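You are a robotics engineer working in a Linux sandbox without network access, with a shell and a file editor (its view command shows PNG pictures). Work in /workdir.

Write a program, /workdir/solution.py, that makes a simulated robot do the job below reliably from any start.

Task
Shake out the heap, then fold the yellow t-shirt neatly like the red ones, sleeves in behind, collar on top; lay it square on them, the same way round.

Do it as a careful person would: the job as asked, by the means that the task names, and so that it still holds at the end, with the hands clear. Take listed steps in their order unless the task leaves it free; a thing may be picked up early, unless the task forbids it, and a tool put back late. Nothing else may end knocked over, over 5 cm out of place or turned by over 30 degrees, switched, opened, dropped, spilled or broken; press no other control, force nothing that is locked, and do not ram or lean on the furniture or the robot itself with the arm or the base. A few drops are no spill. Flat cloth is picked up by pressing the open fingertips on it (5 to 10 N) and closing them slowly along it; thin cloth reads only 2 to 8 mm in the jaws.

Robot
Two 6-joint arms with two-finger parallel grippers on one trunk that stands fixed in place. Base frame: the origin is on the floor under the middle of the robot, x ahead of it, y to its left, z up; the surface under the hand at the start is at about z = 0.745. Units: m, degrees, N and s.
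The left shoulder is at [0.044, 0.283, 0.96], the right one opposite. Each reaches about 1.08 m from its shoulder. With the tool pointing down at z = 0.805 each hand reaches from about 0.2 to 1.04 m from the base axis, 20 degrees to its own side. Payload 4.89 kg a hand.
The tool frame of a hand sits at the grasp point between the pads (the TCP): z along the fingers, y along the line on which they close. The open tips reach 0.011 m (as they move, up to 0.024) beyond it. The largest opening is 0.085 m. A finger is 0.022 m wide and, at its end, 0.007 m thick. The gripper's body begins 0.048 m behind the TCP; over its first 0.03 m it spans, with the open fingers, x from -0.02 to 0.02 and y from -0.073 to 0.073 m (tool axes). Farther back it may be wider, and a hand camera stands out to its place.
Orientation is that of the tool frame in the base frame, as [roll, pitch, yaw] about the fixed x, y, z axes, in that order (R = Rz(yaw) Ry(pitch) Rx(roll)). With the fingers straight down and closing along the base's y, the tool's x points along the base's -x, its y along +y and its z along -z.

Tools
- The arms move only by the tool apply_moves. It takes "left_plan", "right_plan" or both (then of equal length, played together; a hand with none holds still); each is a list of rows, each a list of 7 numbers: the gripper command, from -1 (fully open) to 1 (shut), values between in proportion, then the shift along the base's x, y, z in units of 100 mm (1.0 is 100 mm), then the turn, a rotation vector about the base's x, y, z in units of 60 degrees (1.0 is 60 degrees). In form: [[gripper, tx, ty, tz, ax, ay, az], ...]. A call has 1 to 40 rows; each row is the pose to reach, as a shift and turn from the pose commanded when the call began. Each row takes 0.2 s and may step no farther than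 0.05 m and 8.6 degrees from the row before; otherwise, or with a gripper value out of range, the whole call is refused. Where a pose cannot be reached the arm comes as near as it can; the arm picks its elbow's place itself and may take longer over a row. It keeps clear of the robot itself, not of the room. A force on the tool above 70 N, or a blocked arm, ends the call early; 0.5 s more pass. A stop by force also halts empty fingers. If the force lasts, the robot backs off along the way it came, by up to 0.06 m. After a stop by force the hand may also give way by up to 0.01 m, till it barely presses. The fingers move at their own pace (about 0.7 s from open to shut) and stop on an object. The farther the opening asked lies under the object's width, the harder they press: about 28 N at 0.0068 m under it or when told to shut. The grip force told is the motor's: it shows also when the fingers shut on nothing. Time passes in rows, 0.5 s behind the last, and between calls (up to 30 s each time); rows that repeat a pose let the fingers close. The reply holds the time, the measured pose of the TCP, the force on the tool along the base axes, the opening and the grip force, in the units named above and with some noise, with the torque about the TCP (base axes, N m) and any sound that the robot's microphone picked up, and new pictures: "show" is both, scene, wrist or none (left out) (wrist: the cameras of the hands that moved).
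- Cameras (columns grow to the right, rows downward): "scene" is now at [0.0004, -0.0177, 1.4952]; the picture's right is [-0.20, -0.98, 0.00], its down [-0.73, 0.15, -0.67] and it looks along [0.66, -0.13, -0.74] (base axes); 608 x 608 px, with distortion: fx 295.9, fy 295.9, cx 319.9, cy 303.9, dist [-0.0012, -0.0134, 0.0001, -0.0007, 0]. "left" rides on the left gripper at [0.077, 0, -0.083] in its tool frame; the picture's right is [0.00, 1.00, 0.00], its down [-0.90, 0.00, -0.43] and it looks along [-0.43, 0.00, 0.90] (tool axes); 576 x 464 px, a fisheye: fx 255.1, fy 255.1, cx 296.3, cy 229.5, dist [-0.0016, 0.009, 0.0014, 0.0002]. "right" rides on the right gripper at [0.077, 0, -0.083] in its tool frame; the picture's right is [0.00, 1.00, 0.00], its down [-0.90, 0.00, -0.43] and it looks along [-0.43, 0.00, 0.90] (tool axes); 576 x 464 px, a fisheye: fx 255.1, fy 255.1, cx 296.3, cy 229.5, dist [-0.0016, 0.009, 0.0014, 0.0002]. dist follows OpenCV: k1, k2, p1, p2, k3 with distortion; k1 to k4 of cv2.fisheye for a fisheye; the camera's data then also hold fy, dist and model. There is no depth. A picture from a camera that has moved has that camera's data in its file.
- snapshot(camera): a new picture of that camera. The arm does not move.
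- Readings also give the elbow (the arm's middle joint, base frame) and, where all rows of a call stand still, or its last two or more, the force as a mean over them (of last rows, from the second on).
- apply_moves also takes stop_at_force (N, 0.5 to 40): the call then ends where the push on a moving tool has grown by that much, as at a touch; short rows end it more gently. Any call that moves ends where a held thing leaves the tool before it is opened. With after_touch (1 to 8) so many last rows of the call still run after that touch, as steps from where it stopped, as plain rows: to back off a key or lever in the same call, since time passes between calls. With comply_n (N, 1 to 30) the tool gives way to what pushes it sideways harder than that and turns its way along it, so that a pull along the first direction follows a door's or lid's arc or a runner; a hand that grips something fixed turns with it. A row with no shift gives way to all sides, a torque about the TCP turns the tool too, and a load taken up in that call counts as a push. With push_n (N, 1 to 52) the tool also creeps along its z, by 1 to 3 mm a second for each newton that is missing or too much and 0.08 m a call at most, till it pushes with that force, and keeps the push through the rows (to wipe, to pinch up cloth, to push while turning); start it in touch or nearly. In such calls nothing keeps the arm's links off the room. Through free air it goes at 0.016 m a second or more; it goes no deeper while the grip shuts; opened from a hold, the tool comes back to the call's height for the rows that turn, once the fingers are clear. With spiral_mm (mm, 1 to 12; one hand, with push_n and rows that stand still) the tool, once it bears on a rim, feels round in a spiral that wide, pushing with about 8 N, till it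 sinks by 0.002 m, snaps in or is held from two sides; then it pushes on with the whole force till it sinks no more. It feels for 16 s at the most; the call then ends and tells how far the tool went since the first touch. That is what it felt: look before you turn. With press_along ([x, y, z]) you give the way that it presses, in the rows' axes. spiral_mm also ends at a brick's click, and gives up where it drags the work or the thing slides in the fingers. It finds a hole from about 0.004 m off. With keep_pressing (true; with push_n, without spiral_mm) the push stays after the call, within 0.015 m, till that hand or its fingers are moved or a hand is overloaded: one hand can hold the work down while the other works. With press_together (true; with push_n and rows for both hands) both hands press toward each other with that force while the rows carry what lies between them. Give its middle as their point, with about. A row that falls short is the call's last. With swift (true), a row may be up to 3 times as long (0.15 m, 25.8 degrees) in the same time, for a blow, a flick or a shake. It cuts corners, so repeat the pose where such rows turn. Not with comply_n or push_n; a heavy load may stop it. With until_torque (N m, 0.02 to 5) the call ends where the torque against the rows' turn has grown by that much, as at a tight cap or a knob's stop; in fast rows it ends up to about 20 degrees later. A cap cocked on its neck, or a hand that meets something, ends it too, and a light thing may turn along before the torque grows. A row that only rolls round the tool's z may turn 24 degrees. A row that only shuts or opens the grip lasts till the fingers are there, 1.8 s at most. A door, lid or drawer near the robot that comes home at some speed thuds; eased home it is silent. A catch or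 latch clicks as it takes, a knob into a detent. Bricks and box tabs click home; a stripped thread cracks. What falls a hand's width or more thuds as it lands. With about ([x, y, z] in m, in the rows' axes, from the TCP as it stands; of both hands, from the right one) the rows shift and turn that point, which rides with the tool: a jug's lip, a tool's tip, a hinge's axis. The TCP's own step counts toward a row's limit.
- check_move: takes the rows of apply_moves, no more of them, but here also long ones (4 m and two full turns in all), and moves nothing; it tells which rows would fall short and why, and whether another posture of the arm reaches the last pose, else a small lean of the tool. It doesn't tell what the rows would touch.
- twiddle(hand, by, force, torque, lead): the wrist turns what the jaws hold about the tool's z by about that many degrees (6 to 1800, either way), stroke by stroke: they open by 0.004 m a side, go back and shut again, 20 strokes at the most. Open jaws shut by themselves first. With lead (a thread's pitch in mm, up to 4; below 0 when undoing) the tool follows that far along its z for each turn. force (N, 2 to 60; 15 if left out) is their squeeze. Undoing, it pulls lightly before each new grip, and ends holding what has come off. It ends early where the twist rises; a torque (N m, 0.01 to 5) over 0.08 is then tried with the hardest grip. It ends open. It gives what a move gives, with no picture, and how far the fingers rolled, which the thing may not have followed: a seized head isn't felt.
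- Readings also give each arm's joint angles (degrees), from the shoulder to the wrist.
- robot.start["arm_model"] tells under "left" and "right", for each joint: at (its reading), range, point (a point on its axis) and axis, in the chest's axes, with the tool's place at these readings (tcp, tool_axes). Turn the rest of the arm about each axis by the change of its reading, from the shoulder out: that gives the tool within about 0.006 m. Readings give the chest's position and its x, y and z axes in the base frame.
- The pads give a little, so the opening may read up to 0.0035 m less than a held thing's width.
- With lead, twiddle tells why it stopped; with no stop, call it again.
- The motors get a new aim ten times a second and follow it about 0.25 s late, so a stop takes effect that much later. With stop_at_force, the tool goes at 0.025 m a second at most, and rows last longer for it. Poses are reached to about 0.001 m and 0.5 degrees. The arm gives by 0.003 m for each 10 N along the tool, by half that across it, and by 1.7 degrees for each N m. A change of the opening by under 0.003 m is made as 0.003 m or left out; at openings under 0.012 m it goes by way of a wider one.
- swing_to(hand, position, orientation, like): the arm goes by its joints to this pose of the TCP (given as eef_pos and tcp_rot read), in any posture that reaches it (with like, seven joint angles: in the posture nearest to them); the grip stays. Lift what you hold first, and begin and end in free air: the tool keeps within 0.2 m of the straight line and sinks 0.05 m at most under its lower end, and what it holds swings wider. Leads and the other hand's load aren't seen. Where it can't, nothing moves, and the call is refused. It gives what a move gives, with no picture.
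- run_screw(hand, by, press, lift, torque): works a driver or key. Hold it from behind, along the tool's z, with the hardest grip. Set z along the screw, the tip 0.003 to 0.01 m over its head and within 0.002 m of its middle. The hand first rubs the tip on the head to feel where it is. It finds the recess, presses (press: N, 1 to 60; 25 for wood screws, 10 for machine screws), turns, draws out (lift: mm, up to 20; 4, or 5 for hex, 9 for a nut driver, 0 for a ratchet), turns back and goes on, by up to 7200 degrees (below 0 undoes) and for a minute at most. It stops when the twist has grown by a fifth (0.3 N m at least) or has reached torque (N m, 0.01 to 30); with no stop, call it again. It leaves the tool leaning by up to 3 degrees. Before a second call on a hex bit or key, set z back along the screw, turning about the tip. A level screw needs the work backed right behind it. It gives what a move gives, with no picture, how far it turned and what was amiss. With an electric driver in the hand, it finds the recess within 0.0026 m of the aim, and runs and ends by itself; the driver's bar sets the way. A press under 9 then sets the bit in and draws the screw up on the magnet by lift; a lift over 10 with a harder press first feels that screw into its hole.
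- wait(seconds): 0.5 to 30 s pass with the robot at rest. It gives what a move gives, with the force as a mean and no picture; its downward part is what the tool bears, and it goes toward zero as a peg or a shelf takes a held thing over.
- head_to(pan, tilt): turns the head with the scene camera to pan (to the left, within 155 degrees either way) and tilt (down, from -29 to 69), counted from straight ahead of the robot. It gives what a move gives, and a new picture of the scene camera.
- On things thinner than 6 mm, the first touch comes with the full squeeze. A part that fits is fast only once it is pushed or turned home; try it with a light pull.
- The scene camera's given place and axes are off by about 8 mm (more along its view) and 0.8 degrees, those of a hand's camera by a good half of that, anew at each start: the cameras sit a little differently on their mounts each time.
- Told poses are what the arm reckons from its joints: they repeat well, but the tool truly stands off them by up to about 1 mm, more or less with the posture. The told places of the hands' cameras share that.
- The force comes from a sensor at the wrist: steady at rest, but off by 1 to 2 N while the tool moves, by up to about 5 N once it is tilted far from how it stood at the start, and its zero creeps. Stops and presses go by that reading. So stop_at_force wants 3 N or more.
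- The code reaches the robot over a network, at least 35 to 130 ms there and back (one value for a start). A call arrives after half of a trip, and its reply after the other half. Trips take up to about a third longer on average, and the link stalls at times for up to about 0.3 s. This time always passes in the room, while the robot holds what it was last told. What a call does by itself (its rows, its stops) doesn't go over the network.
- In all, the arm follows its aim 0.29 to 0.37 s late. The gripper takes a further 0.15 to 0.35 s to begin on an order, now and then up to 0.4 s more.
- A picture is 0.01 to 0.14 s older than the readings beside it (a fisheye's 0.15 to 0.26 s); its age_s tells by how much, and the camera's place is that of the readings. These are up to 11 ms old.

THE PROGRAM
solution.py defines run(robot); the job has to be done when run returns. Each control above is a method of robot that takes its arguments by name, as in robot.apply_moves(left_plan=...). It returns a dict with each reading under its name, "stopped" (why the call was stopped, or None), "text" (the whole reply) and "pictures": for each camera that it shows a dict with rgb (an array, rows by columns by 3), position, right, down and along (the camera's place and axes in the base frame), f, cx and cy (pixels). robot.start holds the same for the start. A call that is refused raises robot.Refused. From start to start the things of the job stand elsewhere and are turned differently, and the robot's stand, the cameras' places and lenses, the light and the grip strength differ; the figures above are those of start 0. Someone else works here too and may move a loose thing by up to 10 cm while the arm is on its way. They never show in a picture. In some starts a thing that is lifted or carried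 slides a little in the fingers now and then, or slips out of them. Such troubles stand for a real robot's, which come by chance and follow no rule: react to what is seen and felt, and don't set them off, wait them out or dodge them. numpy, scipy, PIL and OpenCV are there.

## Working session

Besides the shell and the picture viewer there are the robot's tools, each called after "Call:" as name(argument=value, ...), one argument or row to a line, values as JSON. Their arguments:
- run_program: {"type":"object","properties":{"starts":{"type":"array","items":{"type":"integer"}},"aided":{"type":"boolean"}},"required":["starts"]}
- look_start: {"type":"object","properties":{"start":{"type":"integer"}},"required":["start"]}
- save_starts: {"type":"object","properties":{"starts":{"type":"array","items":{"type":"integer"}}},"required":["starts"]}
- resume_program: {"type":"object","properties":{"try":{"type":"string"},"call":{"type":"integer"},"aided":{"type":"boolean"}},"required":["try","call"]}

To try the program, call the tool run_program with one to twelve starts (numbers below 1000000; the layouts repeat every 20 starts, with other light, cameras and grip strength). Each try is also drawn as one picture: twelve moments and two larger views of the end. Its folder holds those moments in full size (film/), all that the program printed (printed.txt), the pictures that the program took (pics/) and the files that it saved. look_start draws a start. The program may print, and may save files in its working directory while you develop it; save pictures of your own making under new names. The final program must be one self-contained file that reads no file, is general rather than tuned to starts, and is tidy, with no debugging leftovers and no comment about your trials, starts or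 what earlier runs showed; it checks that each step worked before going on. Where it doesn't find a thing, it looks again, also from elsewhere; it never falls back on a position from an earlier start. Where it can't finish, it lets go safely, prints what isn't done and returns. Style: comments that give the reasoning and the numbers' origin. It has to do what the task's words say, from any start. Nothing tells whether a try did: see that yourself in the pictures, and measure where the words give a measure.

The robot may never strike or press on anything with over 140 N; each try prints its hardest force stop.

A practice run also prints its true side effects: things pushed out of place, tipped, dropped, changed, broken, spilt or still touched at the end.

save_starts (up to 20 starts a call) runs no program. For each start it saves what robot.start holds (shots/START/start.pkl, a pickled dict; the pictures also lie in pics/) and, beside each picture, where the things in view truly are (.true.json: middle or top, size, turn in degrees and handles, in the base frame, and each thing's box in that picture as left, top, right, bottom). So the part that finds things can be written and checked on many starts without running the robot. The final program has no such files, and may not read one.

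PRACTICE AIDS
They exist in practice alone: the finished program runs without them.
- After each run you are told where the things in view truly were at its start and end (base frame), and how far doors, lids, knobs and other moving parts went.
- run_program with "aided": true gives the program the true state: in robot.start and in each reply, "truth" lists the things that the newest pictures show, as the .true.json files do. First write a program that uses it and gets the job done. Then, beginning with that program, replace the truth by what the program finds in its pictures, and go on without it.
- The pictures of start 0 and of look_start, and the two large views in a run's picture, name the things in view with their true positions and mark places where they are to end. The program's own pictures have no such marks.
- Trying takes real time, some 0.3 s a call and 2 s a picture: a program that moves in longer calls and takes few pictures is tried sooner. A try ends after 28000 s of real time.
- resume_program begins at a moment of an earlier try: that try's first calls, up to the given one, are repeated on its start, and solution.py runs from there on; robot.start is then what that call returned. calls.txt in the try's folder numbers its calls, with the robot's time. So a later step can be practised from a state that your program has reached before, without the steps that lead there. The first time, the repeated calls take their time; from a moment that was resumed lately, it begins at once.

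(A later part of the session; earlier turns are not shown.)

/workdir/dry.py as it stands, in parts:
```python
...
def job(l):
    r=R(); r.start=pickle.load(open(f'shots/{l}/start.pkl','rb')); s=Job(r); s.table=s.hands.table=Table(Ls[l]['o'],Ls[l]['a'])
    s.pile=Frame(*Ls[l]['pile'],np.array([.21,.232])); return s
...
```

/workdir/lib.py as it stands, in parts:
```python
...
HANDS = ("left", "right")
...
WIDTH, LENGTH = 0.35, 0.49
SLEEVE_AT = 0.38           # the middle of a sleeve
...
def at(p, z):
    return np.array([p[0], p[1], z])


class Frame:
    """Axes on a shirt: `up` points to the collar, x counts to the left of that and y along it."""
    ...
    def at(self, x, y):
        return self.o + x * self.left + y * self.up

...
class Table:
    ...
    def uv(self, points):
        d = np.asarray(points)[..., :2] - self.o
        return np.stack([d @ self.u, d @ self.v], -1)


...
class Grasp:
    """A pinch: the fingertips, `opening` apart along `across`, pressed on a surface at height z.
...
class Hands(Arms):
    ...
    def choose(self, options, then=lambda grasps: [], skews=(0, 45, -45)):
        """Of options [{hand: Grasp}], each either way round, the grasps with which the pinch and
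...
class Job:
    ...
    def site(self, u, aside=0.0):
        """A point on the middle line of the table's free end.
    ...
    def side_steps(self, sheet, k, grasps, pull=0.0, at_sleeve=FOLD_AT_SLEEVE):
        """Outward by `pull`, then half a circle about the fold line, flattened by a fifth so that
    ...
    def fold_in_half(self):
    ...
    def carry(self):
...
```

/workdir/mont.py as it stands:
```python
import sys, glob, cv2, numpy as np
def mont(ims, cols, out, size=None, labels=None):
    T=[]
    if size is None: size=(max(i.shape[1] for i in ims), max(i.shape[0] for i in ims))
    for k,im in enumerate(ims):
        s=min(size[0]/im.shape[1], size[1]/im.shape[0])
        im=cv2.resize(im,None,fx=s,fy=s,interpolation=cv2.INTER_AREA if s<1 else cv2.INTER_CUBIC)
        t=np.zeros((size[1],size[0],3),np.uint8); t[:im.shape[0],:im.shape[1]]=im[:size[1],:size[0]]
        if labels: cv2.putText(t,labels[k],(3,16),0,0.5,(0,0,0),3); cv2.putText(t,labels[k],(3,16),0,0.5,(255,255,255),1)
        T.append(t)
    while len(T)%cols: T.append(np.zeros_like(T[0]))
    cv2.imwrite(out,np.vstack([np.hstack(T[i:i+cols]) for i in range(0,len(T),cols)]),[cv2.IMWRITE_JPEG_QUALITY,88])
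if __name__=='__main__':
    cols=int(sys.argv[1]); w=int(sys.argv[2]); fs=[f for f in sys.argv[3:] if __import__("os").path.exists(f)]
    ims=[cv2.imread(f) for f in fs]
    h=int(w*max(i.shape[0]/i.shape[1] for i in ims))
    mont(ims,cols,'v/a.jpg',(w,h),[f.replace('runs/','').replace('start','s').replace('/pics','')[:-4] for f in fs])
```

View /workdir/v/a.jpg

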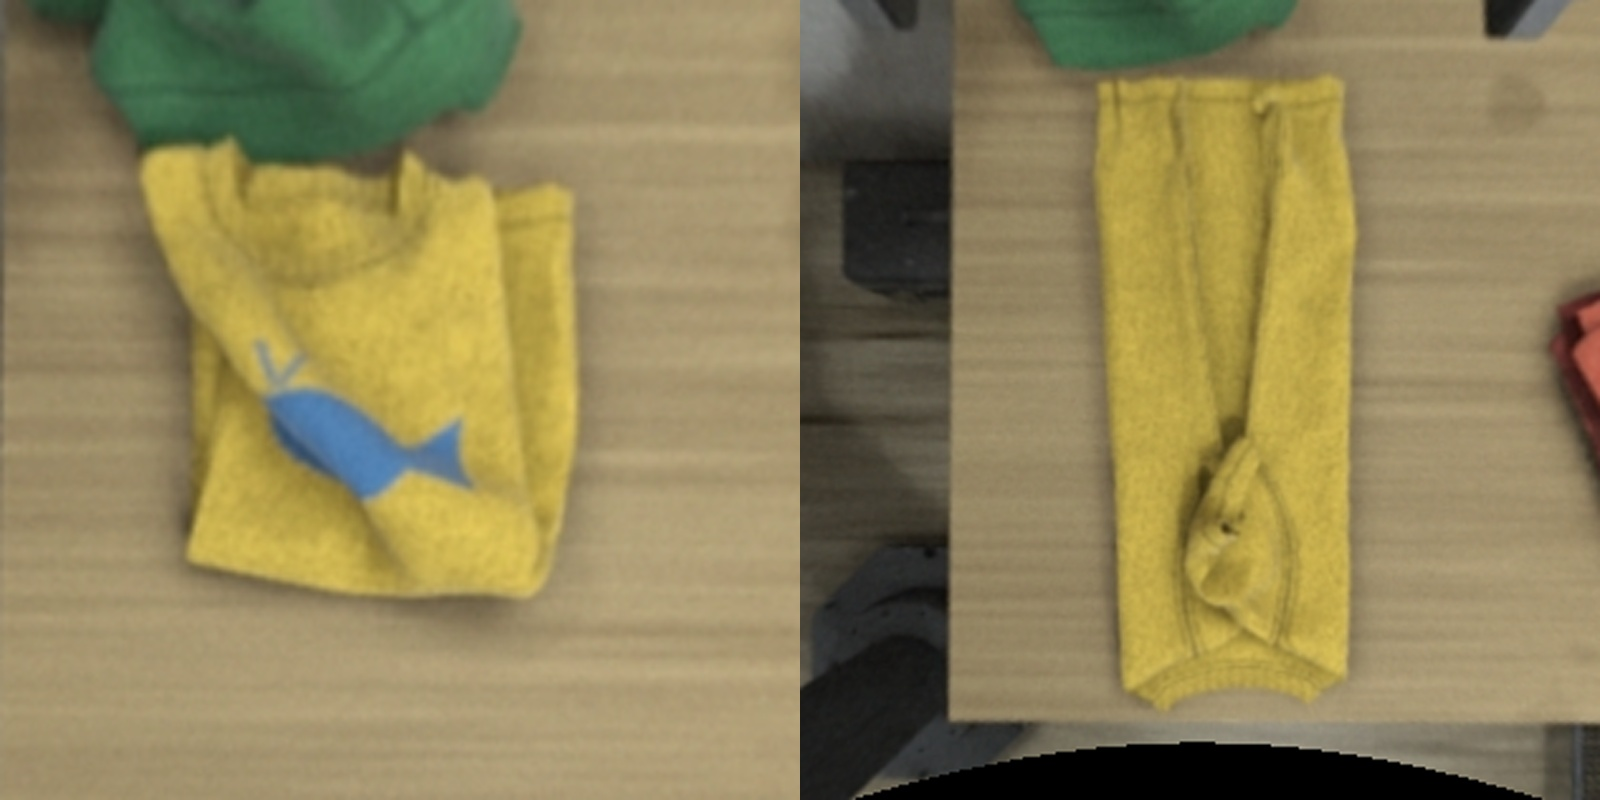

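```bash
cd /workdir && cat > leanstat.py <<'E'
import re,glob,sys,numpy as np
for f in sorted(glob.glob('runs/0[23]*_start*/log.txt')):
    r=int(f[5:8])
    if r<int(sys.argv[1]): continue
    t=open(f).read()
    m=re.search(r'STEP fold_in_half.*?STEP carry.*?packet (.*?)\n',t,re.S)
    if not m: continue
    s=m.group(0)
    st=re.findall(r'strip \[(.*?)\] \[(.*?)\]',s)
    if not st: continue
    up=np.array(eval(st[-1][1]))
    mv=[l for l in s.split('STEP carry')[0].split('\n') if l.strip().startswith('mv')][-2:]
    out=[]
    for l in mv:
        hs=re.findall(r"\('([lr])', \[(.*?)\], \[(.*?)\], \[(.*?)\], (.*?)\)",l)
        for h in hs:
            le=np.array(eval(h[2])); out.append("%s %3d %3d"%(h[0],-le@up, le@np.array([-up[1],up[0]])))
    print(f[5:-8].ljust(14),' | '.join(out),'::',m.group(1)[m.group(1).find(']')+1:][:80])
E
python3 leanstat.py 28
```

```text
029_start20    l  16   0 | r   0   0 | l  25   0 | r   0   0 ::  11.854 [0.223, 0.237] out 0.007 fill 0.975 print [-0.002, -0.05]
029_start21    l   6  -5 | r   6  -5 | l  15   0 | r  22 -10 ::  16.868 [0.22, 0.243] out 0.006 fill 0.975 print [0.009, -0.049]
029_start22    l   7   0 | r   0   0 | l  24   1 | r   0   0 ::  31.233 [0.211, 0.233] out 0.004 fill 0.988 print [-0.002, -0.055]
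029_start23    l   8   0 | r   0   0 | l  25   0 | r   0   0 ::  -30.772 [0.208, 0.242] out 0.007 fill 0.968 print [0.01, -0.048]
029_start24    l   7   0 | r   0   0 | l  24   1 | r   0   0 ::  30.729 [0.202, 0.231] out 0.006 fill 0.971 print [0.005, -0.046]
029_start35    l  10  11 | r   0   0 | l  21  13 | r   6  -5 ::  17.566 [0.209, 0.235] out 0.002 fill 1.0 print [0.002, -0.056]
029_start36    l  33   9 | r  33  -9 | l  43  17 | r  43 -17 ::  -14.776 [0.233, 0.235] out 0.006 fill 0.949 print [0.007, -0.043]
029_start55    l  20  13 | r   0   0 | l  28  19 | r   7   0 ::  16.814 [0.216, 0.246] out 0.014 fill 0.945 print [0.002, -0.05]
029_start75    l  10  11 | r   0   0 | l  29  17 | r   8   0 ::  13.824 [0.207, 0.238] out 0.007 fill 0.975 print [0.007, -0.049]
030_start20    l  15   0 | r   0   0 | l  24   0 | r   0   0 ::  9.509 [0.206, 0.24] out 0.012 fill 0.963 print [0.01, -0.051]
030_start22    l   5   6 | r   0   0 | l  20  14 | r   0   0 ::  30.986 [0.212, 0.239] out 0.003 fill 0.95 print [0.009, -0.053]
030_start23    l  11  10 | r   0   0 | l  22  11 | r   0   0 ::  -25.91 [0.204, 0.234] out 0.004 fill 0.981 print [0.013, -0.055]
030_start29    l  30  16 | r   0   0 | l  43  17 | r   0   0 ::  -39.285 [0.222, 0.232] out 0.008 fill 0.953 print [0.002, -0.048]
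030_start37    l   9  11 | r   0   0 | l  20  14 | r   0   0 ::  8.854 [0.219, 0.234] out 0.007 fill 0.976 print [0.014, -0.05]
030_start38    l  33   7 | r  10 -11 | l  43  16 | r  23  -7 ::  14.59 [0.215, 0.242] out 0.011 fill 0.952 print [0.006, -0.044]
030_start49    l  34  31 | r   0   0 | l  34  31 | r   0   0 ::  -42.944 [0.242, 0.235] out 0.016 fill 0.915 print [0.022, -0.044]
030_start55    l  10  11 | r   0   0 | l  21  13 | r   7   0 ::  21.575 [0.216, 0.233] out 0.009 fill 0.978 print [0.002, -0.049]
030_start56    l  33   6 | r  10 -12 | l  44  13 | r  23  -9 ::  -28.065 [0.211, 0.244] out 0.005 fill 0.969 print [0.015, -0.049]
030_start69    l  30  16 | r   0   0 | l  43  16 | r   0   0 ::  -35.777 [0.239, 0.238] out 0.013 fill 0.945 print [-0.001, -0.054]
031_start21    l   7   0 | r   6  -5 | l  15   0 | r  11 -10 ::  17.185 [0.218, 0.237] out 0.004 fill 0.972 print [0.013, -0.059]
031_start22    l   7   0 | r   0  -7 | l  22  10 | r   0  -7 ::  23.317 [0.205, 0.234] out 0.007 fill 0.98 print [0.004, -0.056]
031_start24    l  11  10 | r   0   0 | l  22  10 | r   0   0 ::  21.728 [0.212, 0.228] out 0.011 fill 0.986 print [0.013, -0.046]
031_start25    l   5   6 | r   0  -8 | l  16   0 | r   0  -8 ::  -11.462 [0.212, 0.247] out 0.019 fill 0.915 print [0.006, -0.043]
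031_start28    l   7   0 | r   0   0 | l  24   0 | r   0   0 ::  -9.888 [0.223, 0.222] out 0.008 fill 0.98 print [0.011, -0.037]
031_start29    l  43  17 | r   0   0 | l  43  17 | r   0   0 ::  -26.615 [0.211, 0.233] out 0.008 fill 0.973 print [-0.007, -0.059]
031_start35    l  22  11 | r   0   0 | l  30  16 | r   5  -6 ::  14.731 [0.214, 0.233] out 0.011 fill 0.988 print [0.007, -0.052]
031_start36    l  34   3 | r  14 -20 | l  45  10 | r  22 -10 ::  -25.846 [0.21, 0.229] out 0.007 fill 0.992 print [0.008, -0.048]
031_start37    l  10  11 | r   0   0 | l  29  17 | r   0   0 ::  3.587 [0.224, 0.238] out 0.005 fill 0.969 print [0.012, -0.049]
031_start38    l  33   8 | r  17 -18 | l  43  16 | r  32 -10 ::  17.165 [0.22, 0.24] out 0.013 fill 0.957 print [-0.001, -0.033]
031_start49    l  34  31 | r   0   0 | l  34  31 | r   0   0 ::  -25.884 [0.277, 0.227] out 0.02 fill 0.85 print [-0.004, -0.05]
031_start69    l  17  29 | r   0   0 | l  33  32 | r   0   0 ::  -27.653 [0.223, 0.234] out 0.004 fill 0.976 print [-0.002, -0.057]
032_start109   l  35  29 | r   0  -7 | l  35  29 | r   0  -7 ::  -30.301 [0.193, 0.228] out 0.004 fill 0.964 print [-0.002, -0.058]
032_start40    l   6   5 | r   0   0 | l  22  11 | r   0   0 ::  10.699 [0.203, 0.23] out 0.005 fill 0.982 print [0.004, -0.049]
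032_start43    l   5   6 | r   0   0 | l  21  12 | r   0   0 ::  -25.105 [0.2, 0.23] out 0.002 fill 0.987 print [-0.002, -0.063]
032_start46    l   6   5 | r   0   0 | l  15   0 | r   0   0 ::  -11.453 [0.21, 0.24] out 0.002 fill 0.979 print [0.008, -0.062]
032_start47    l   5   6 | r   0   0 | l  10  11 | r   0   0 ::  -30.366 [0.203, 0.232] out 0.004 fill 0.981 print [0.006, -0.05]
032_start50    l   0   0 | r   0  -8 | l   8   0 | r   0  -8 ::  14.975 [0.198, 0.238] out 0.0 fill 0.984 print [0.004, -0.06]
032_start51    l   5   6 | r   0   0 | l  21  12 | r   6  -5 ::  -5.526 [0.2, 0.234] out 0.007 fill 0.987 print [0.01, -0.046]
032_start52    l  11  10 | r   0   0 | l  22  11 | r   0   0 ::  19.177 [0.206, 0.233] out 0.008 fill 0.987 print [-0.0, -0.051]
032_start53    l  10  11 | r   0   0 | l  21  13 | r   0   0 ::  19.765 [0.203, 0.243] out 0.013 fill 0.96 print [-0.002, -0.052]
032_start76    l  33   9 | r  18 -17 | l  42  18 | r  33  -8 ::  -24.598 [0.232, 0.223] out 0.012 fill 0.88 print [0.0, -0.035]
032_start78    l  24  24 | r   8   0 | l  43  17 | r  23  -7 ::  19.189 [0.2, 0.228] out 0.004 fill 0.996 print [0.003, -0.054]
032_start89    l  18  28 | r   0  -7 | l  35  30 | r   0  -7 ::  -26.498 [0.222, 0.237] out 0.012 fill 0.936 print [-0.016, -0.056]
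```

```bash
cd /workdir && cat src/c_kin.py
```

```text
# --------------------------------------------------------------------------------- arm postures

# Link lengths and the arms' first axes, read off robot.start["arm_model"]; TIP is how far the
# shut fingertips reach beyond the TCP.
UPPER, FORE, OFFSET, WRIST, HAND, TIP = 0.425, 0.392, 0.134, 0.100, 0.242, 0.0235
ARM_BASE = {"left": np.array([0.06, 0.42, 0.96]), "right": np.array([0.06, -0.42, 0.96])}
# Balls that cover an arm: upper arm and elbow, forearm and wrist, gripper, then camera and fingers.
RADII = np.array([0.06] * 7 + [0.05] * 8 + [0.05, 0.045, 0.045, 0.04] + [0.025, 0.03, 0.03, 0.015])
UPPER_ARM, FROM_WRIST, BEFORE_FINGERS = slice(0, 5), slice(14, None), slice(0, -3)
REACH = 1.0                # from those axes, the table can be pinched this far away without strain
TOO_STRAINED = 1.5         # each strain is 1 at a limit that still leaves about a centimetre


def tool(across, lean):
    """Fingers down and closing along `across`, then leaned to point toward `lean` (in degrees)."""
    y, lean = at(unit(across), 0), np.asarray(lean, float)
    upright = Rot.from_matrix(np.column_stack([np.cross(y, -Z), y, -Z]))
    return Rot.from_rotvec(np.stack([lean[..., 1], -lean[..., 0], 0 * lean[..., 0]], -1), degrees=True) * upright


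def ramp(x, easy, limit):
    return np.maximum(0, (x - easy) / (limit - easy))**2


def clear_of(*beyond):
    """The distance from a block, given the distances beyond its faces."""
    d = np.stack(beyond)
    return np.linalg.norm(np.maximum(d, 0), axis=0) + np.minimum(d.max(0), 0)


def posture(hand, tip, turns, table):
    """Strain, covering balls and last joint (degrees) of an arm, elbow up, for each tool orientation."""
    sign, base = (1.0 if hand == "right" else -1.0), ARM_BASE[hand]
    x, y, z = np.moveaxis(turns.as_matrix().reshape(-1, 3, 3), -1, 0)
    tcp = tip - TIP * z
    flange = tcp - HAND * z
    # Upper arm and forearm swing in one upright plane, which passes the flange at OFFSET.
    d = flange - base
    radius = np.hypot(d[:, 0], d[:, 1])
    bearing = np.arctan2(d[:, 1], d[:, 0]) - sign * np.arcsin(np.minimum(OFFSET / radius, 1))
    ahead = np.stack([np.cos(bearing), np.sin(bearing), 0 * bearing], -1)
    normal = np.cross(Z, ahead)
    link = np.cross(z, normal)
    bend = np.linalg.norm(link, axis=-1)          # 0 where the wrist is singular
    link /= bend[:, None] + 1e-9
    wrist = flange - WRIST * link
    out, rise = ((wrist - base) * ahead).sum(-1), wrist[:, 2] - base[2]
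    span = np.hypot(out, rise)
    fold = np.arccos(np.clip((span**2 - UPPER**2 - FORE**2) / (2 * UPPER * FORE), -1, 1))
    pitch = np.arctan2(out, rise) - np.arctan2(FORE * np.sin(fold), UPPER + FORE * np.cos(fold))
    elbow = base + UPPER * (np.sin(pitch)[:, None] * ahead + np.cos(pitch)[:, None] * Z)
    roll = np.degrees(np.arctan2(-(y * link).sum(-1), -(x * link).sum(-1)))

    def line(a, b, n):
        return [a + (b - a) * t for t in np.linspace(0, 1, n)]

    aside = sign * OFFSET * normal
    balls = np.stack(line(base + aside, elbow + aside, 6) + line(elbow, wrist - aside, 7)
                     + line(wrist - aside, wrist + 0.15 * aside, 3)[1:] + line(flange - 0.02 * z, tcp - 0.08 * z, 4)
                     + [tcp + 0.077 * x - 0.083 * z, tcp - 0.05 * z + 0.04 * y, tcp - 0.05 * z - 0.04 * y, tcp], 1)
    u, v = np.moveaxis(table.uv(balls), -1, 0)
    bx, by, bz = np.moveaxis(balls, -1, 0)

    def gap(distances, part=slice(None)):
        return (distances - RADII)[:, part].min(-1)

    own = np.linalg.norm(balls[:, FROM_WRIST, None] - balls[:, None, UPPER_ARM], axis=-1).min((1, 2))
    strains = [
        ramp(span, 0.775, 0.812), ramp(span, 0.25, 0.17), ramp(radius, 0.23, 0.16), ramp(out, 0.08, 0.0),
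        ramp(bend, 0.55, 0.25), ramp(abs(roll), 130, 168), ramp(own, 0.19, 0.145),
        # The robot's own mounting plate and the post of its head.
        ramp(gap(clear_of(bx - 0.135, bz - 0.81), FROM_WRIST), 0.05, 0.018),
        ramp(gap(clear_of(bx, abs(by) - 0.03), FROM_WRIST), 0.08, 0.04),
        # The furniture round the table, measured from its corner in the pictures: the wall shelf
        # behind its left end, the rack in front of its right end, the wall, and the top itself.
        ramp(gap(clear_of(0.46 - u, v + 0.01, 1.04 - bz)), 0.05, 0.01),
        ramp(gap(clear_of(u, 0.91 - v, bz - 1.32)), 0.05, 0.01),
        ramp(gap(0.8 - u), 0.08, 0.02),
        ramp(gap(bz - min(tip[2], PILE_TOP), BEFORE_FINGERS), 0.025, 0.003)]
    posture.terms = dict(zip("span fold axis back wrist roll own plate head shelf rack wall top".split(), strains))  #dbg
    return sum(strains), balls, roll


def crowding(a, b):
    """The strain between each of one arm's postures and each of the other's."""
    gaps = np.linalg.norm(a[:, None, :, None] - b[None, :, None, :], axis=-1) - RADII[:, None] - RADII
    return ramp(gaps.min((2, 3)), 0.06, 0.015)


class Goal:
    """A place for the fingertips, the line on which they close and their opening (None: as it is).

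    The tool leans as told unless that strains the arm; `give` (degrees) says how readily it departs
    from that. With `level` it departs only about the closing line, so that both tips still touch.
    """

    def __init__(self, p, across, width=None, lean=(0, 0), level=False, give=50):
        self.p, self.across, self.width = np.array(p, float), unit(across), width
        self.lean, self.level, self.give = np.asarray(lean, float), level, give

    def dip(self, opening):
        """How far the lowest corner of the leaning fingers lies under the point between their tips."""
        tilts = np.radians([self.lean @ side(self.across), self.lean @ self.across])
        return abs(np.sin(tilts)) @ [0.009, opening / 2 + 0.005]

    def leans(self):
        if self.level:
            return self.lean + np.arange(-40, 41, 5.0)[:, None] * side(self.across)
        rings = [(0, 1), (8, 8), (16, 8), (25, 12), (35, 12), (47, 16), (58, 16), (68, 24)]
        return np.array([self.lean] + [r * heading(2 * np.pi * k / n) for r, n in rings for k in range(n)])


def best_leans(goals, table, standing, before):
    """Leans for the goals {hand: Goal}, their strain, and the lesser cost of leaning otherwise than
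    wished or than `before`. `standing` lists the balls of an arm that holds still."""
    options = {}
    for hand, goal in goals.items():
        leans = goal.leans()
        strain, balls, _ = posture(hand, goal.p, tool(goal.across, leans), table)
        strain += sum(crowding(balls, other)[:, 0] for other in standing)
        cost = 0.4 * (np.linalg.norm(leans - goal.lean, axis=1) / goal.give)**2
        if hand in before:
            cost += 0.2 * (np.linalg.norm(leans - before[hand].lean, axis=1) / 50)**2
        keep = np.argsort(strain + cost)[:30]
        options[hand] = leans[keep], strain[keep], cost[keep], balls[keep]
    if len(options) == 1:
        (hand, (leans, strain, cost, _)), = options.items()
        return {hand: leans[0]}, strain[0], cost[0]
    leans, strain, cost, balls = zip(options["left"], options["right"])
    strain = strain[0][:, None] + strain[1] + crowding(*balls)
    cost = cost[0][:, None] + cost[1]
    i, j = np.unravel_index(np.argmin(strain + cost), strain.shape)
    return {"left": leans[0][i], "right": leans[1][j]}, strain[i, j], cost[i, j]
```

```bash
cd /workdir && python3 - <<'E'
import cv2,numpy as np
a=cv2.imread('runs/032_start76/film/07_195s.png'); print(a.shape)
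ims=[cv2.resize(a,(900,int(900*a.shape[0]/a.shape[1])))]
for n in ('090_left','090_right'):
    b=cv2.imread('runs/032_start76/pics/%s.png'%n); ims.append(b)
h=max(ims[0].shape[0],928)
o=np.zeros((h,900+576,3),np.uint8); o[:ims[0].shape[0],:900]=ims[0]; o[:464,900:]=ims[1]; o[464:928,900:]=ims[2]
cv2.imwrite('v/a.jpg',o)
E
sed -n 84,96p runs/032_start76/calls.txt | cut -c1-200
```

```text
(400, 640, 3)
84 239.5 s apply_moves
85 241.6 s apply_moves
86 244.8 s apply_moves
87 248.9 s apply_moves
88 249.7 s apply_moves
89 252.5 s apply_moves
90 256.6 s apply_moves
91 257.9 s apply_moves
92 261.5 s apply_moves
93 263.4 s apply_moves
94 264.5 s apply_moves
95 266.4 s apply_moves
96 267.2 s apply_moves
```

View /workdir/v/a.jpg

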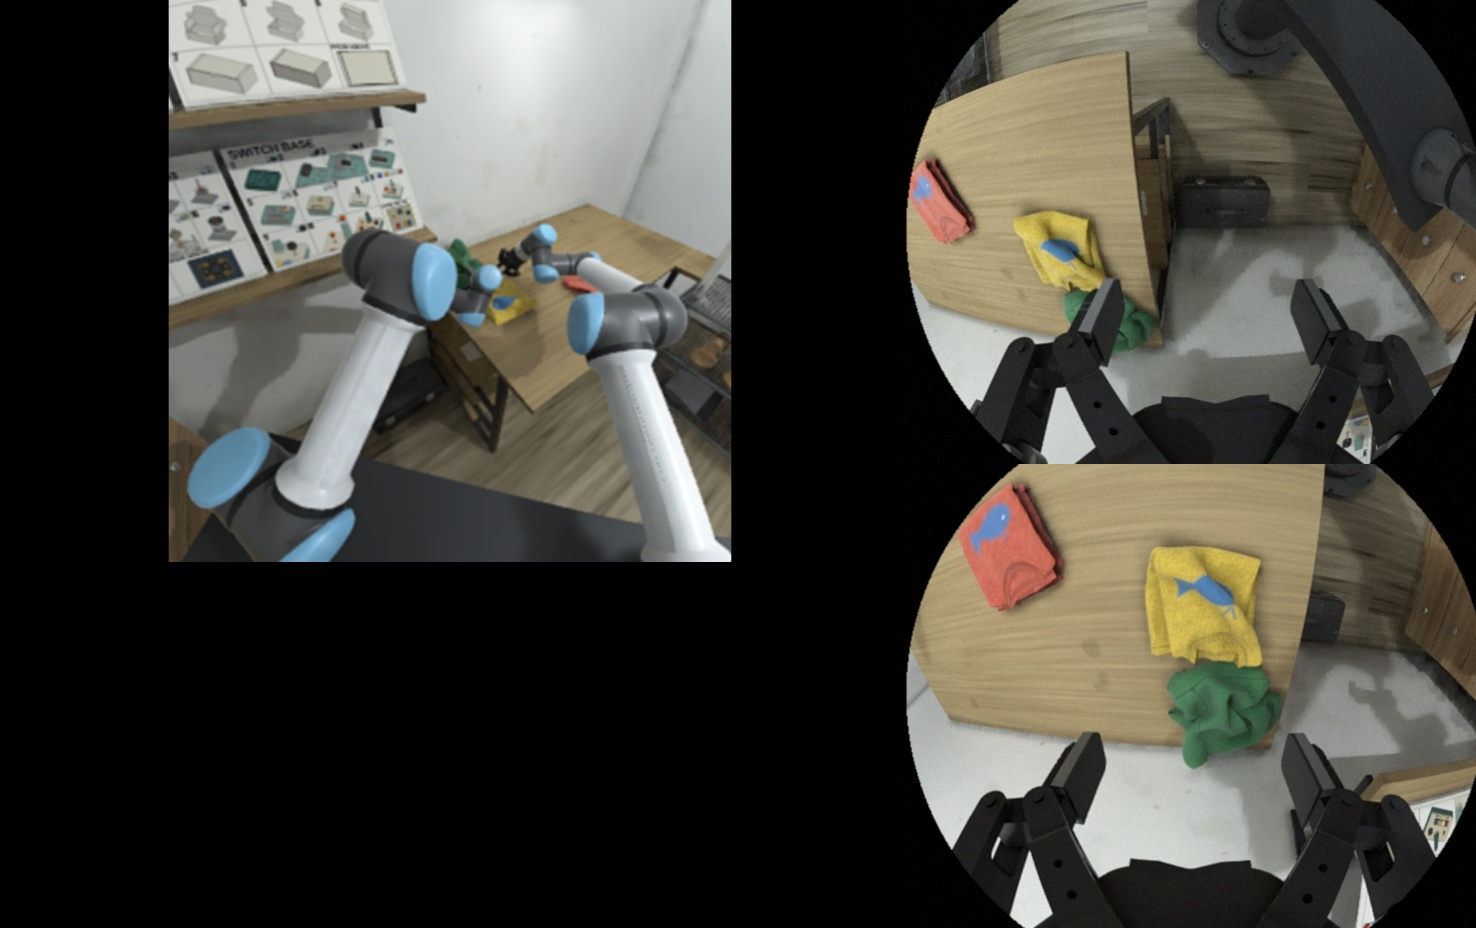

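```bash
cd /workdir && cat src/x_dbg.py ed.py dry.py; grep -n "168.2 s\|194.6 s" runs/032_start76/calls.txt; grep -h "^table" runs/032_start{76,89,78}/log.txt; grep -H "pull" runs/032_start{76,89,109,78}/log.txt
```

```text
import os, re, time
T0 = time.time()
START = int(re.findall(r"start(\d+)", os.getcwd())[-1]) if "start" in os.getcwd() else -1
LOG = open("log.txt", "w") if START >= 0 else None
NPIC = [0]
MAX_CLOCK = 1e9
class Enough(Exception): pass
def note(*a):
    print(*[np.round(x, 3).tolist() if isinstance(x, (np.ndarray, float)) else x for x in a], file=LOG, flush=True)
def dbg_move(s, rows, short):
    L = s.reply; s.calls = getattr(s, "calls", 0) + 1
    note("   mv%d t=%.1f r=%.0f" % (s.calls, L["clock"], time.time() - T0), len(next(iter(rows.values()))), *[(h[0], L[h + "_eef_pos"], np.round(s.now(h).lean).astype(int).tolist(), L[h + "_wrist_force"], L[h + "_gripper_width"]) for h in rows], L["stopped"] or "", "SHORT" if short else "", *["RED %s" % t["centre"][:2] for t in L.get("truth") or [] if "red" in t["name"] and t["centre"][2] > 0.77])
    if short and not L["stopped"]: note(L["text"])
    if L["clock"] > MAX_CLOCK and not s.holding and not getattr(s, "over", 0):
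        s.over = 1; raise Enough()
def dbg_terms(s, keys):
    out = {}
    for n, key in enumerate(keys):
        b = {}
        for h, g in key.items():
            b[h] = posture(h, g.p, tool(g.across, g.lean), s.table)[1]
            for k, v in posture.terms.items():
                if v[0] > out.get(h[0] + k, (0.3,))[0]: out[h[0] + k] = (round(float(v[0]), 1), n)
        if len(b) == 2:
            c = crowding(*b.values())[0, 0]
            if c > out.get("crowd", (0.3,))[0]: out["crowd"] = (round(float(c), 1), n)
    return out
def dbg_strain(s, part, leans, standing):
    P = [posture(h, g.p, tool(g.across, leans[h]), s.table) for h, g in part.items()]
    balls = [p[1] for p in P] + list(standing)
    return float(sum(p[0][0] for p in P) + crowding(*balls)[0, 0])
def dbg_choice(s, r):
    note("  choice", float(r[0]), float(r[2]), list(r[1]), dbg_terms(s, next(iter(r[1].values())).keys[0]), "skew %.1f" % next(iter(r[1].values())).keys[1])
def dbg_view(name, w, mask=None, pts=(), lines=()):
    im = w.rgb[..., ::-1].copy()
    if mask is not None: cv2.drawContours(im, cv2.findContours(mask.astype(np.uint8), cv2.RETR_LIST, 1)[0], -1, (255, 0, 255), 1)
    for p in pts: cv2.circle(im, tuple(w.pixel(p).round().astype(int).tolist()), 3, (0, 0, 255), 1)
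    for l in lines: cv2.polylines(im, [w.pixel(np.array(l)).round().astype(np.int32)], True, (255, 0, 0), 1)
    NPIC[0] += 1
    if LOG: cv2.imwrite("d%02d_%s.png" % (NPIC[0], name), im)
def dbg_truth(s, tag):
    for t in s.reply.get("truth") or []:
        if "yellow" in t["name"]: note("TRUTH", tag, "open", t["lies_open"], "top", t["top_z"], t["own_corners"], t["neck"], "box", t["corners"])
def dbg_end(job):
    try:
        P = job.pile; h = job.hands
        h.go([{"right": Goal(at(P.o + 0.0 * job.table.u, 0.99), -job.table.v, OPEN, give=15)}], show="wrist")
        dbg_view("final", View(h.picture("right"), P.o, 0.22, 0.001, PILE_TOP + 0.015, job.table.u)); dbg_truth(h, "final")
    except Exception as e:
        note("dbg_end", e)
def dbg_snap(job, name, camera="scene"):
    NPIC[0] += 1
    cv2.imwrite("d%02d_%s.png" % (NPIC[0], name), job.robot.snapshot(camera=camera)["pictures"][camera]["rgb"][..., ::-1])
def dbg_aim(cam, p, z, pts=(), again=False, name="aim", half=0.11):
    NPIC[0] -= again
    v = View(cam, p, half, 0.001, z + 0.004)
    dbg_view(name, v, closed(opened(v.yellow, 2), 3), [p] + list(pts))
def sub(p,a,b):
    p='src/'+p; s=open(p).read(); assert s.count(a)==1,(p,s.count(a),a); open(p,'w').write(s.replace(a,b))
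def between(p,a,b,new):
    p='src/'+p; s=open(p).read(); i=s.index(a); j=s.index(b,i); open(p,'w').write(s[:i]+new+s[j:])
from lib import *
import lib, pickle, sys
Ls=pickle.load(open('layouts.pkl','rb')); Ls[16]=dict(Ls[18],pile=((0.968,-0.348),heading(np.radians(64))))
class R: pass
def rect(x0,x1,y0,y1):
    xs=np.arange(x0,x1,0.002); ys=np.arange(y0,y1,0.002)
    return np.vstack([np.c_[xs,0*xs+y0],np.c_[xs,0*xs+y1],np.c_[0*ys+x0,ys],np.c_[0*ys+x1,ys]])
LOGS=[]
W=lambda F,q:F.at(q[:,:1],q[:,1:])
lib.note=lambda *a: LOGS.append(a)
def job(l):
    r=R(); r.start=pickle.load(open(f'shots/{l}/start.pkl','rb')); s=Job(r); s.table=s.hands.table=Table(Ls[l]['o'],Ls[l]['a'])
    s.pile=Frame(*Ls[l]['pile'],np.array([.21,.232])); return s
def rep(tag): a=LOGS[-1]; return '%s %.1f %s %s'%(tag,a[2],a[4],a[5]) if a[2]>0.6 or '0.0' not in a[5] else ''
def one(l):
    s=job(l); T=s.table; H=s.hands; t0=time.time(); out=[l,T.o.round(2),round(np.degrees(T.yaw)),T.uv(s.site(0))[1].round(2)]
    co={"left":Grasp(s.site(0.39,-.16),T.v,.035),"right":Grasp(s.site(0.39,.16),T.v,.035)}
    for hem_u in np.arange(.49,.39,-.015):
        g,st=H.choose([co],lambda g:s.lay_steps(g,-T.u,hem_u))
        if H.weigh(s.lay_steps(g,-T.u,hem_u)[-1:])[1]<0.8: break
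    out+=['hem',round(hem_u,3),rep('lay')]
    F=s.sheet=Frame(s.site(hem_u+0.012),-T.u)
    room=T.uv(F.at(-FOLD_AT_HEM,LENGTH/2))[1]-0.012
    for pull in np.linspace(0,room,5):
        D=Frame(F.at(-pull,0),F.up)
        spots=[Grasp(D.at(x-0.015,y),D.left,0.035) for x,y in ((WIDTH/2,0.02),(SLEEVE_ROOT,SLEEVE_AT))]
        if H.choose(either_hand(spots),lambda g:s.side_steps(D,1,g))[1]<1: break
    out+=['spull',round(pull,3),rep('side1')]
    spots=[Grasp(F.at(-(x-.0145),y),-F.left,.035) for x,y in ((.215,SLEEVE_AT),(.175,.02))]
    g,st=H.choose(either_hand(spots),lambda g:s.side_steps(F,-1,g,pull)); out+=[rep('side-1')]
    F=s.sheet=D
    g,st=H.choose(either_hand(corner_grasps(F,W(F,rect(-.107,.107,0,.465)),1,.04,.02,TOP)),lambda g:s.half_steps(g,0.07)[3:]); out+=[rep('half')]
    pull=min((0,.035,.07),key=lambda p:sum(H.weigh(s.half_steps(g,p))[1:])+4*p); k,w,c=H.weigh(s.half_steps(g,pull)); out+=['pull',pull,round(w,1),dbg_terms(H,k) if w>.6 else '']
    K=Frame(F.at(0,pull+.12),T.u,np.array([.212,.24]))
    co=dict(zip(HANDS,corner_grasps(K,W(K,rect(-.107,.107,-.12,.12)),-1,.04,.017,TOP)))
    S,al=s.landing(K,co['left']); H.choose([co],lambda g:s.peel_steps(K,g)+s.drape_steps(K,S,al,g)); out+=['land',s.pile.xy(S.o).round(3),round(np.degrees(angle(S.up,s.pile.up))),'slant',round(np.degrees(al)),rep('carry'),'t',round(time.time()-t0,1)]
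    return ' '.join(str(o) for o in out if not (isinstance(o,str) and not o))
if __name__=='__main__':
    from multiprocessing import Pool
    for r in Pool(2).imap(one,list(map(int,sys.argv[1:]))): print(r)
56:56 168.2 s apply_moves
65:65 194.6 s apply_moves
table [0.37, -0.098] 45.0
table [0.373, -0.095] 45.0 bias [-0.007, -0.008] pile [0.966, -0.352]
table [0.433, -0.174] 0.5
table [0.448, -0.169] -0.5 bias [-0.009, 0.005] pile [0.705, -0.851]
table [0.371, -0.09] 45.0
table [0.377, -0.09] 45.0 bias [-0.004, -0.002] pile [0.937, -0.376]
runs/032_start76/log.txt:  pull 0.029
runs/032_start76/log.txt:  pull 0
runs/032_start89/log.txt:  pull 0.032
runs/032_start89/log.txt:  pull 0.07
runs/032_start109/log.txt:  pull 0.033
runs/032_start109/log.txt:  pull 0.07
runs/032_start78/log.txt:  pull 0.0
runs/032_start78/log.txt:  pull 0
```

```bash
cd /workdir && awk '/STEP fold_left_side/,/STEP fold_in_half/' runs/032_start109/log.txt | cut -c1-200 | head -60; cat > t9.py <<'E'
from dry import *
s=job(9); T=s.table; H=s.hands
print(T.o,T.yaw,T.uv(s.site(0)))
for v0 in (0.19,0.21):
  for pull in (0.032,0.06):
    D=Frame(T.at(0.475,v0-pull),-T.u)
    for x in (0.195,0.215,0.235,0.25):
        out=[]
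        for sk in (0,45,-45,-70,90):
            spots=[Grasp(D.at(xx-0.015,y),D.left,0.035) for xx,y in ((WIDTH/2,0.02),(x,SLEEVE_AT))]
            g,st=H.choose([dict(zip(HANDS,spots[::-1]))],lambda g:s.side_steps(D,1,g),skews=(sk,))
            out.append((sk,round(float(st),1),np.round(g['left'].keys[0][1]['left'].lean).tolist()))
        print(v0,pull,x,out)
E
python3 t9.py
```

```text
STEP fold_left_side 112.0
  choice 3.818 2.191 ['left', 'right'] {'lspan': (1.5, 1), 'ltop': (0.7, 1)} skew -0.8
  choice 2.692 1.364 ['left', 'right'] {'lspan': (1.3, 1)} skew -0.8
  choice 1.771 0.628 ['left', 'right'] {'lspan': (0.5, 1)} skew -0.8
  pull 0.033
TRUTH fold_left_side open 0.92 top 0.783 [[0.914, -0.228, 0.747], [0.887, -0.536, 0.747], [0.575, -0.577, 0.746], [0.568, -0.19, 0.746]] [0.436, -0.364, 0.745] box [[0.477, -0.538, 0.751], [0.902, -0.
TRUTH fold_left_side open 0.92 top 0.783 [[0.914, -0.228, 0.747], [0.887, -0.536, 0.747], [0.575, -0.577, 0.746], [0.568, -0.19, 0.746]] [0.436, -0.364, 0.745] box [[0.477, -0.538, 0.751], [0.902, -0.
  side -1 0.025 0.169
  side -1 0.38 0.203
  choice 0.043 0.007 ['left', 'right'] {} skew 0.0
  side -1 0.025 0.169
  side -1 0.38 0.203
   mv38 t=125.4 r=660 12 ('l', [0.533, -0.2076, 0.8429], [0, 0], [-0.3, 0.3, 0.2], 0.0351) ('r', [0.8813, -0.2307, 0.8418], [15, -1], [0.8, 0.4, 0.5], 0.0351)  
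  aim [0.0, 0.0]
  aim [-0.0, -0.002]
   mv39 t=126.4 r=662 1 ('l', [0.5325, -0.2076, 0.7983], [0, 0], [-0.6, -0.5, 0.3], 0.0351) ('r', [0.8807, -0.2329, 0.8011], [15, -1], [0.8, -0.1, 0.4], 0.0351)  
   mv40 t=128.3 r=671 2 ('l', [0.5332, -0.2075, 0.7715], [0, 0], [-0.9, 0.5, 5.0], 0.0357) ('r', [0.881, -0.233, 0.7713], [15, -1], [0.8, 0.5, 3.1], 0.0351)  
   mv41 t=129.2 r=676 1 ('l', [0.5333, -0.2077, 0.7713], [0, 0], [-1.5, 0.4, 6.2], 0.0357) ('r', [0.8811, -0.2329, 0.7711], [15, -1], [0.4, 0.4, 6.0], 0.0357)  
   mv42 t=130.6 r=687 1 ('l', [0.5339, -0.2078, 0.7718], [0, 0], [0.3, 0.5, 7.2], 0.0035) ('r', [0.8815, -0.2333, 0.772], [15, -1], [0.2, -1.0, 7.8], 0.0032)  
   mv43 t=133.3 r=710 9 ('l', [0.5295, -0.2781, 0.7824], [0, 0], [-0.1, 0.1, 0.8], 0.0035) ('r', [0.8772, -0.2673, 0.7818], [6, 6], [-0.9, 0.1, 1.1], 0.0032)  
   mv44 t=134.8 r=720 1 ('l', [0.5294, -0.2781, 0.7826], [0, 0], [0.1, -0.4, 0.7], 0.0197) ('r', [0.8767, -0.2672, 0.7843], [6, 6], [-0.9, -0.2, 1.0], 0.0203)  
   mv45 t=136.0 r=727 2 ('l', [0.5269, -0.3116, 0.8073], [0, 0], [-0.5, -0.2, 0.1], 0.0197) ('r', [0.8735, -0.3321, 0.7955], [6, 6], [-0.7, 0.3, 1.3], 0.0203)  
   mv46 t=139.2 r=733 12 ('l', [0.5992, -0.0654, 1.0939], [0, 0], [-1.2, -1.1, -0.1], 0.0847) ('r', [0.6978, -0.3425, 1.1436], [0, 0], [0.5, -0.1, -0.3], 0.0853)  
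TRUTH fold_left_side open 0.73 top 0.781 [[0.905, -0.294, 0.762], [0.891, -0.499, 0.747], [0.561, -0.574, 0.746], [0.564, -0.263, 0.755]] [0.438, -0.328, 0.746] box [[0.446, -0.235, 0.752], [0.501, -0
  side -1 0.031 0.109
  side -1 0.38 0.095
refit -0.004
  neck 0.005 [0.06, -0.049]
STEP fold_right_side 139.2
TRUTH fold_right_side open 0.73 top 0.781 [[0.905, -0.294, 0.762], [0.891, -0.499, 0.747], [0.561, -0.574, 0.746], [0.564, -0.263, 0.755]] [0.438, -0.328, 0.746] box [[0.446, -0.235, 0.752], [0.501, -
  side 1 0.021 0.17
  side 1 0.38 0.223
  choice 3.58 2.067 ['left', 'right'] {'lspan': (1.4, 1), 'ltop': (0.7, 1)} skew -0.8
  side 1 0.021 0.17
  side 1 0.38 0.223
  choice 1.869 0.715 ['left', 'right'] {'lspan': (0.6, 1)} skew -0.8
   mv47 t=148.9 r=746 15 ('l', [0.5111, -0.4981, 0.8359], [18, -43], [-1.0, -0.7, 2.4], 0.0351) ('r', [0.8757, -0.5044, 0.8433], [5, 0], [-0.2, 0.0, 0.3], 0.0348)   RED [0.703, -0.851]
  aim [0.0, 0.0]
  aim [0.0, 0.003]
   mv48 t=150.2 r=747 3 ('l', [0.5088, -0.5037, 0.7994], [24, -26], [-0.3, -0.8, 1.5], 0.0351) ('r', [0.8755, -0.5011, 0.7992], [5, 0], [0.4, 0.0, 0.6], 0.0348)   RED [0.703, -0.851]
   mv49 t=152.1 r=754 2 ('l', [0.5087, -0.5036, 0.7717], [24, -26], [-1.1, -0.3, 4.8], 0.0351) ('r', [0.8757, -0.5015, 0.7704], [5, 0], [0.1, -0.5, 2.8], 0.0348)   RED [0.703, -0.851]
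   mv50 t=153.0 r=759 1 ('l', [0.5087, -0.5037, 0.7716], [24, -26], [-1.4, -0.4, 5.9], 0.0351) ('r', [0.8757, -0.5016, 0.7702], [5, 0], [-0.1, -0.6, 4.7], 0.0348)   RED [0.703, -0.851]
   mv51 t=158.7 r=801 1 ('l', [0.5093, -0.5035, 0.7723], [24, -26], [0.4, 0.2, 7.1], 0.0052) ('r', [0.876, -0.5006, 0.7712], [5, 0], [-0.3, 1.2, 6.4], 0.0032)   RED [0.703, -0.851]
   mv52 t=161.7 r=825 11 ('l', [0.5248, -0.3702, 0.7837], [0, -8], [-0.3, -1.0, 1.7], 0.0032) ('r', [0.8742, -0.4484, 0.7827], [0, 0], [-1.0, -0.5, 1.2], 0.0032)   RED [0.703, -0.851]
   mv53 t=163.2 r=836 1 ('l', [0.5243, -0.3698, 0.7852], [0, -8], [-0.7, -0.1, 0.6], 0.0203) ('r', [0.8741, -0.4483, 0.7825], [0, 0], [-0.1, 0.1, 0.6], 0.0203)   RED [0.703, -0.851]
   mv54 t=164.4 r=844 2 ('l', [0.526, -0.3358, 0.8101], [0, -8], [-0.9, -1.0, 1.0], 0.0203) ('r', [0.877, -0.3829, 0.7943], [0, 0], [-0.4, 0.2, -0.1], 0.0203)  
   mv55 t=167.6 r=850 12 ('l', [0.5993, -0.0653, 1.0935], [0, 0], [-0.4, -0.5, 0.0], 0.0847) ('r', [0.6977, -0.3426, 1.1432], [0, 0], [0.2, 0.0, -0.4], 0.0853)  
TRUTH fold_right_side open 0.47 top 0.781 [[0.911, -0.311, 0.762], [0.879, -0.403, 0.764], [0.519, -0.409, 0.753], [0.57, -0.269, 0.755]] [0.441, -0.329, 0.747] box [[0.422, -0.383, 0.748], [0.898, -0
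  side 1 0.027 0.1
  side 1 0.38 0.089
STEP fold_in_half 167.6
[ 0.44480061 -0.17758303] -0.008726646259971648 [1.77027269e-17 1.90000000e-01]
0.19 0.032 0.195 [(0, 8.4, [40.0, -0.0]), (45, 12.5, [-29.0, -28.0]), (-45, 1.3, [25.0, -25.0]), (-70, 0.9, [12.0, -33.0]), (90, 1.1, [-0.0, -40.0])]
0.19 0.032 0.215 [(0, 11.6, [40.0, -0.0]), (45, 15.8, [-29.0, -28.0]), (-45, 2.4, [28.0, -29.0]), (-70, 1.8, [13.0, -38.0]), (90, 2.3, [-0.0, -40.0])]
0.19 0.032 0.235 [(0, 15.4, [40.0, -0.0]), (45, 19.5, [-29.0, -28.0]), (-45, 4.0, [28.0, -29.0]), (-70, 3.1, [13.0, -38.0]), (90, 3.9, [-0.0, -40.0])]
0.19 0.032 0.25 [(0, 18.5, [40.0, -0.0]), (45, 22.6, [-29.0, -28.0]), (-45, 5.5, [28.0, -29.0]), (-70, 4.4, [13.0, -38.0]), (90, 5.4, [-0.0, -40.0])]
0.19 0.06 0.195 [(0, 4.8, [40.0, -0.0]), (45, 8.6, [-29.0, -28.0]), (-45, 0.3, [25.0, -25.0]), (-70, 0.2, [12.0, -33.0]), (90, 0.3, [-0.0, -40.0])]
0.19 0.06 0.215 [(0, 7.3, [40.0, -0.0]), (45, 11.3, [-29.0, -28.0]), (-45, 0.9, [25.0, -25.0]), (-70, 0.6, [12.0, -33.0]), (90, 0.8, [-0.0, -40.0])]
0.19 0.06 0.235 [(0, 10.3, [40.0, -0.0]), (45, 14.4, [-29.0, -28.0]), (-45, 1.9, [28.0, -29.0]), (-70, 1.5, [12.0, -33.0]), (90, 1.8, [-0.0, -40.0])]
0.19 0.06 0.25 [(0, 12.9, [40.0, -0.0]), (45, 17.0, [-29.0, -28.0]), (-45, 2.9, [28.0, -29.0]), (-70, 2.2, [13.0, -38.0]), (90, 2.8, [-0.0, -40.0])]
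0.21 0.032 0.195 [(0, 11.6, [40.0, -0.0]), (45, 15.8, [-29.0, -28.0]), (-45, 2.4, [28.0, -29.0]), (-70, 1.8, [13.0, -38.0]), (90, 2.3, [-0.0, -40.0])]
0.21 0.032 0.215 [(0, 15.4, [40.0, -0.0]), (45, 19.5, [-29.0, -28.0]), (-45, 4.0, [28.0, -29.0]), (-70, 3.1, [13.0, -38.0]), (90, 3.9, [-0.0, -40.0])]
0.21 0.032 0.235 [(0, 19.6, [40.0, -0.0]), (45, 23.6, [-29.0, -28.0]), (-45, 6.0, [28.0, -29.0]), (-70, 4.9, [13.0, -38.0]), (90, 6.0, [-0.0, -40.0])]
0.21 0.032 0.25 [(0, 23.2, [40.0, -0.0]), (45, 27.0, [-29.0, -28.0]), (-45, 7.9, [28.0, -29.0]), (-70, 6.5, [13.0, -38.0]), (90, 7.8, [-0.0, -40.0])]
0.21 0.06 0.195 [(0, 7.3, [40.0, -0.0]), (45, 11.3, [-29.0, -28.0]), (-45, 0.9, [25.0, -25.0]), (-70, 0.6, [12.0, -33.0]), (90, 0.8, [-0.0, -40.0])]
0.21 0.06 0.215 [(0, 10.3, [40.0, -0.0]), (45, 14.4, [-29.0, -28.0]), (-45, 1.9, [28.0, -29.0]), (-70, 1.5, [12.0, -33.0]), (90, 1.8, [-0.0, -40.0])]
0.21 0.06 0.235 [(0, 13.8, [40.0, -0.0]), (45, 18.0, [-29.0, -28.0]), (-45, 3.3, [28.0, -29.0]), (-70, 2.5, [13.0, -38.0]), (90, 3.2, [-0.0, -40.0])]
0.21 0.06 0.25 [(0, 16.8, [40.0, -0.0]), (45, 20.9, [-29.0, -28.0]), (-45, 4.6, [28.0, -29.0]), (-70, 3.7, [13.0, -38.0]), (90, 4.6, [-0.0, -40.0])]
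```

```bash
cd /workdir && python3 - <<'E'
import glob,cv2,re
from mont import mont
ims=[];L=[]
for d in sorted(glob.glob('runs/0*_start*')):
    s=int(d.split('start')[1])
    if s%20!=9: continue
    fs=sorted(glob.glob(d+'/d*.png'),key=lambda f:int(f.split('/d')[1].split('_')[0]))
    a=[f for f in fs if re.search('fold_in_half|strip',f)]; b=[f for f in fs if re.search('carry|packet',f)]
    print(d,len(fs),len(a),len(b))
    if a:
        for f in (a[0],(b or a)[0]):
            im=cv2.imread(f); m=im.shape[0]; c=int(m*.14); ims.append(im[c:m-c,c:m-c]); L.append(f[5:-4])
mont(ims,6,'v/a.jpg',(310,310),L)
E
```

```text
runs/013_start29 0 0 0
runs/016_start29 10 0 0
runs/017_start29 12 0 0
runs/025_start29 14 0 0
runs/025_start49 11 0 0
runs/029_start29 27 2 0
runs/029_start49 30 3 0
runs/030_start29 35 1 2
runs/030_start49 34 1 1
runs/030_start69 39 1 1
runs/031_start29 39 1 1
runs/031_start49 42 1 1
runs/031_start69 41 2 1
runs/032_start109 40 2 1
runs/032_start89 46 1 1
```

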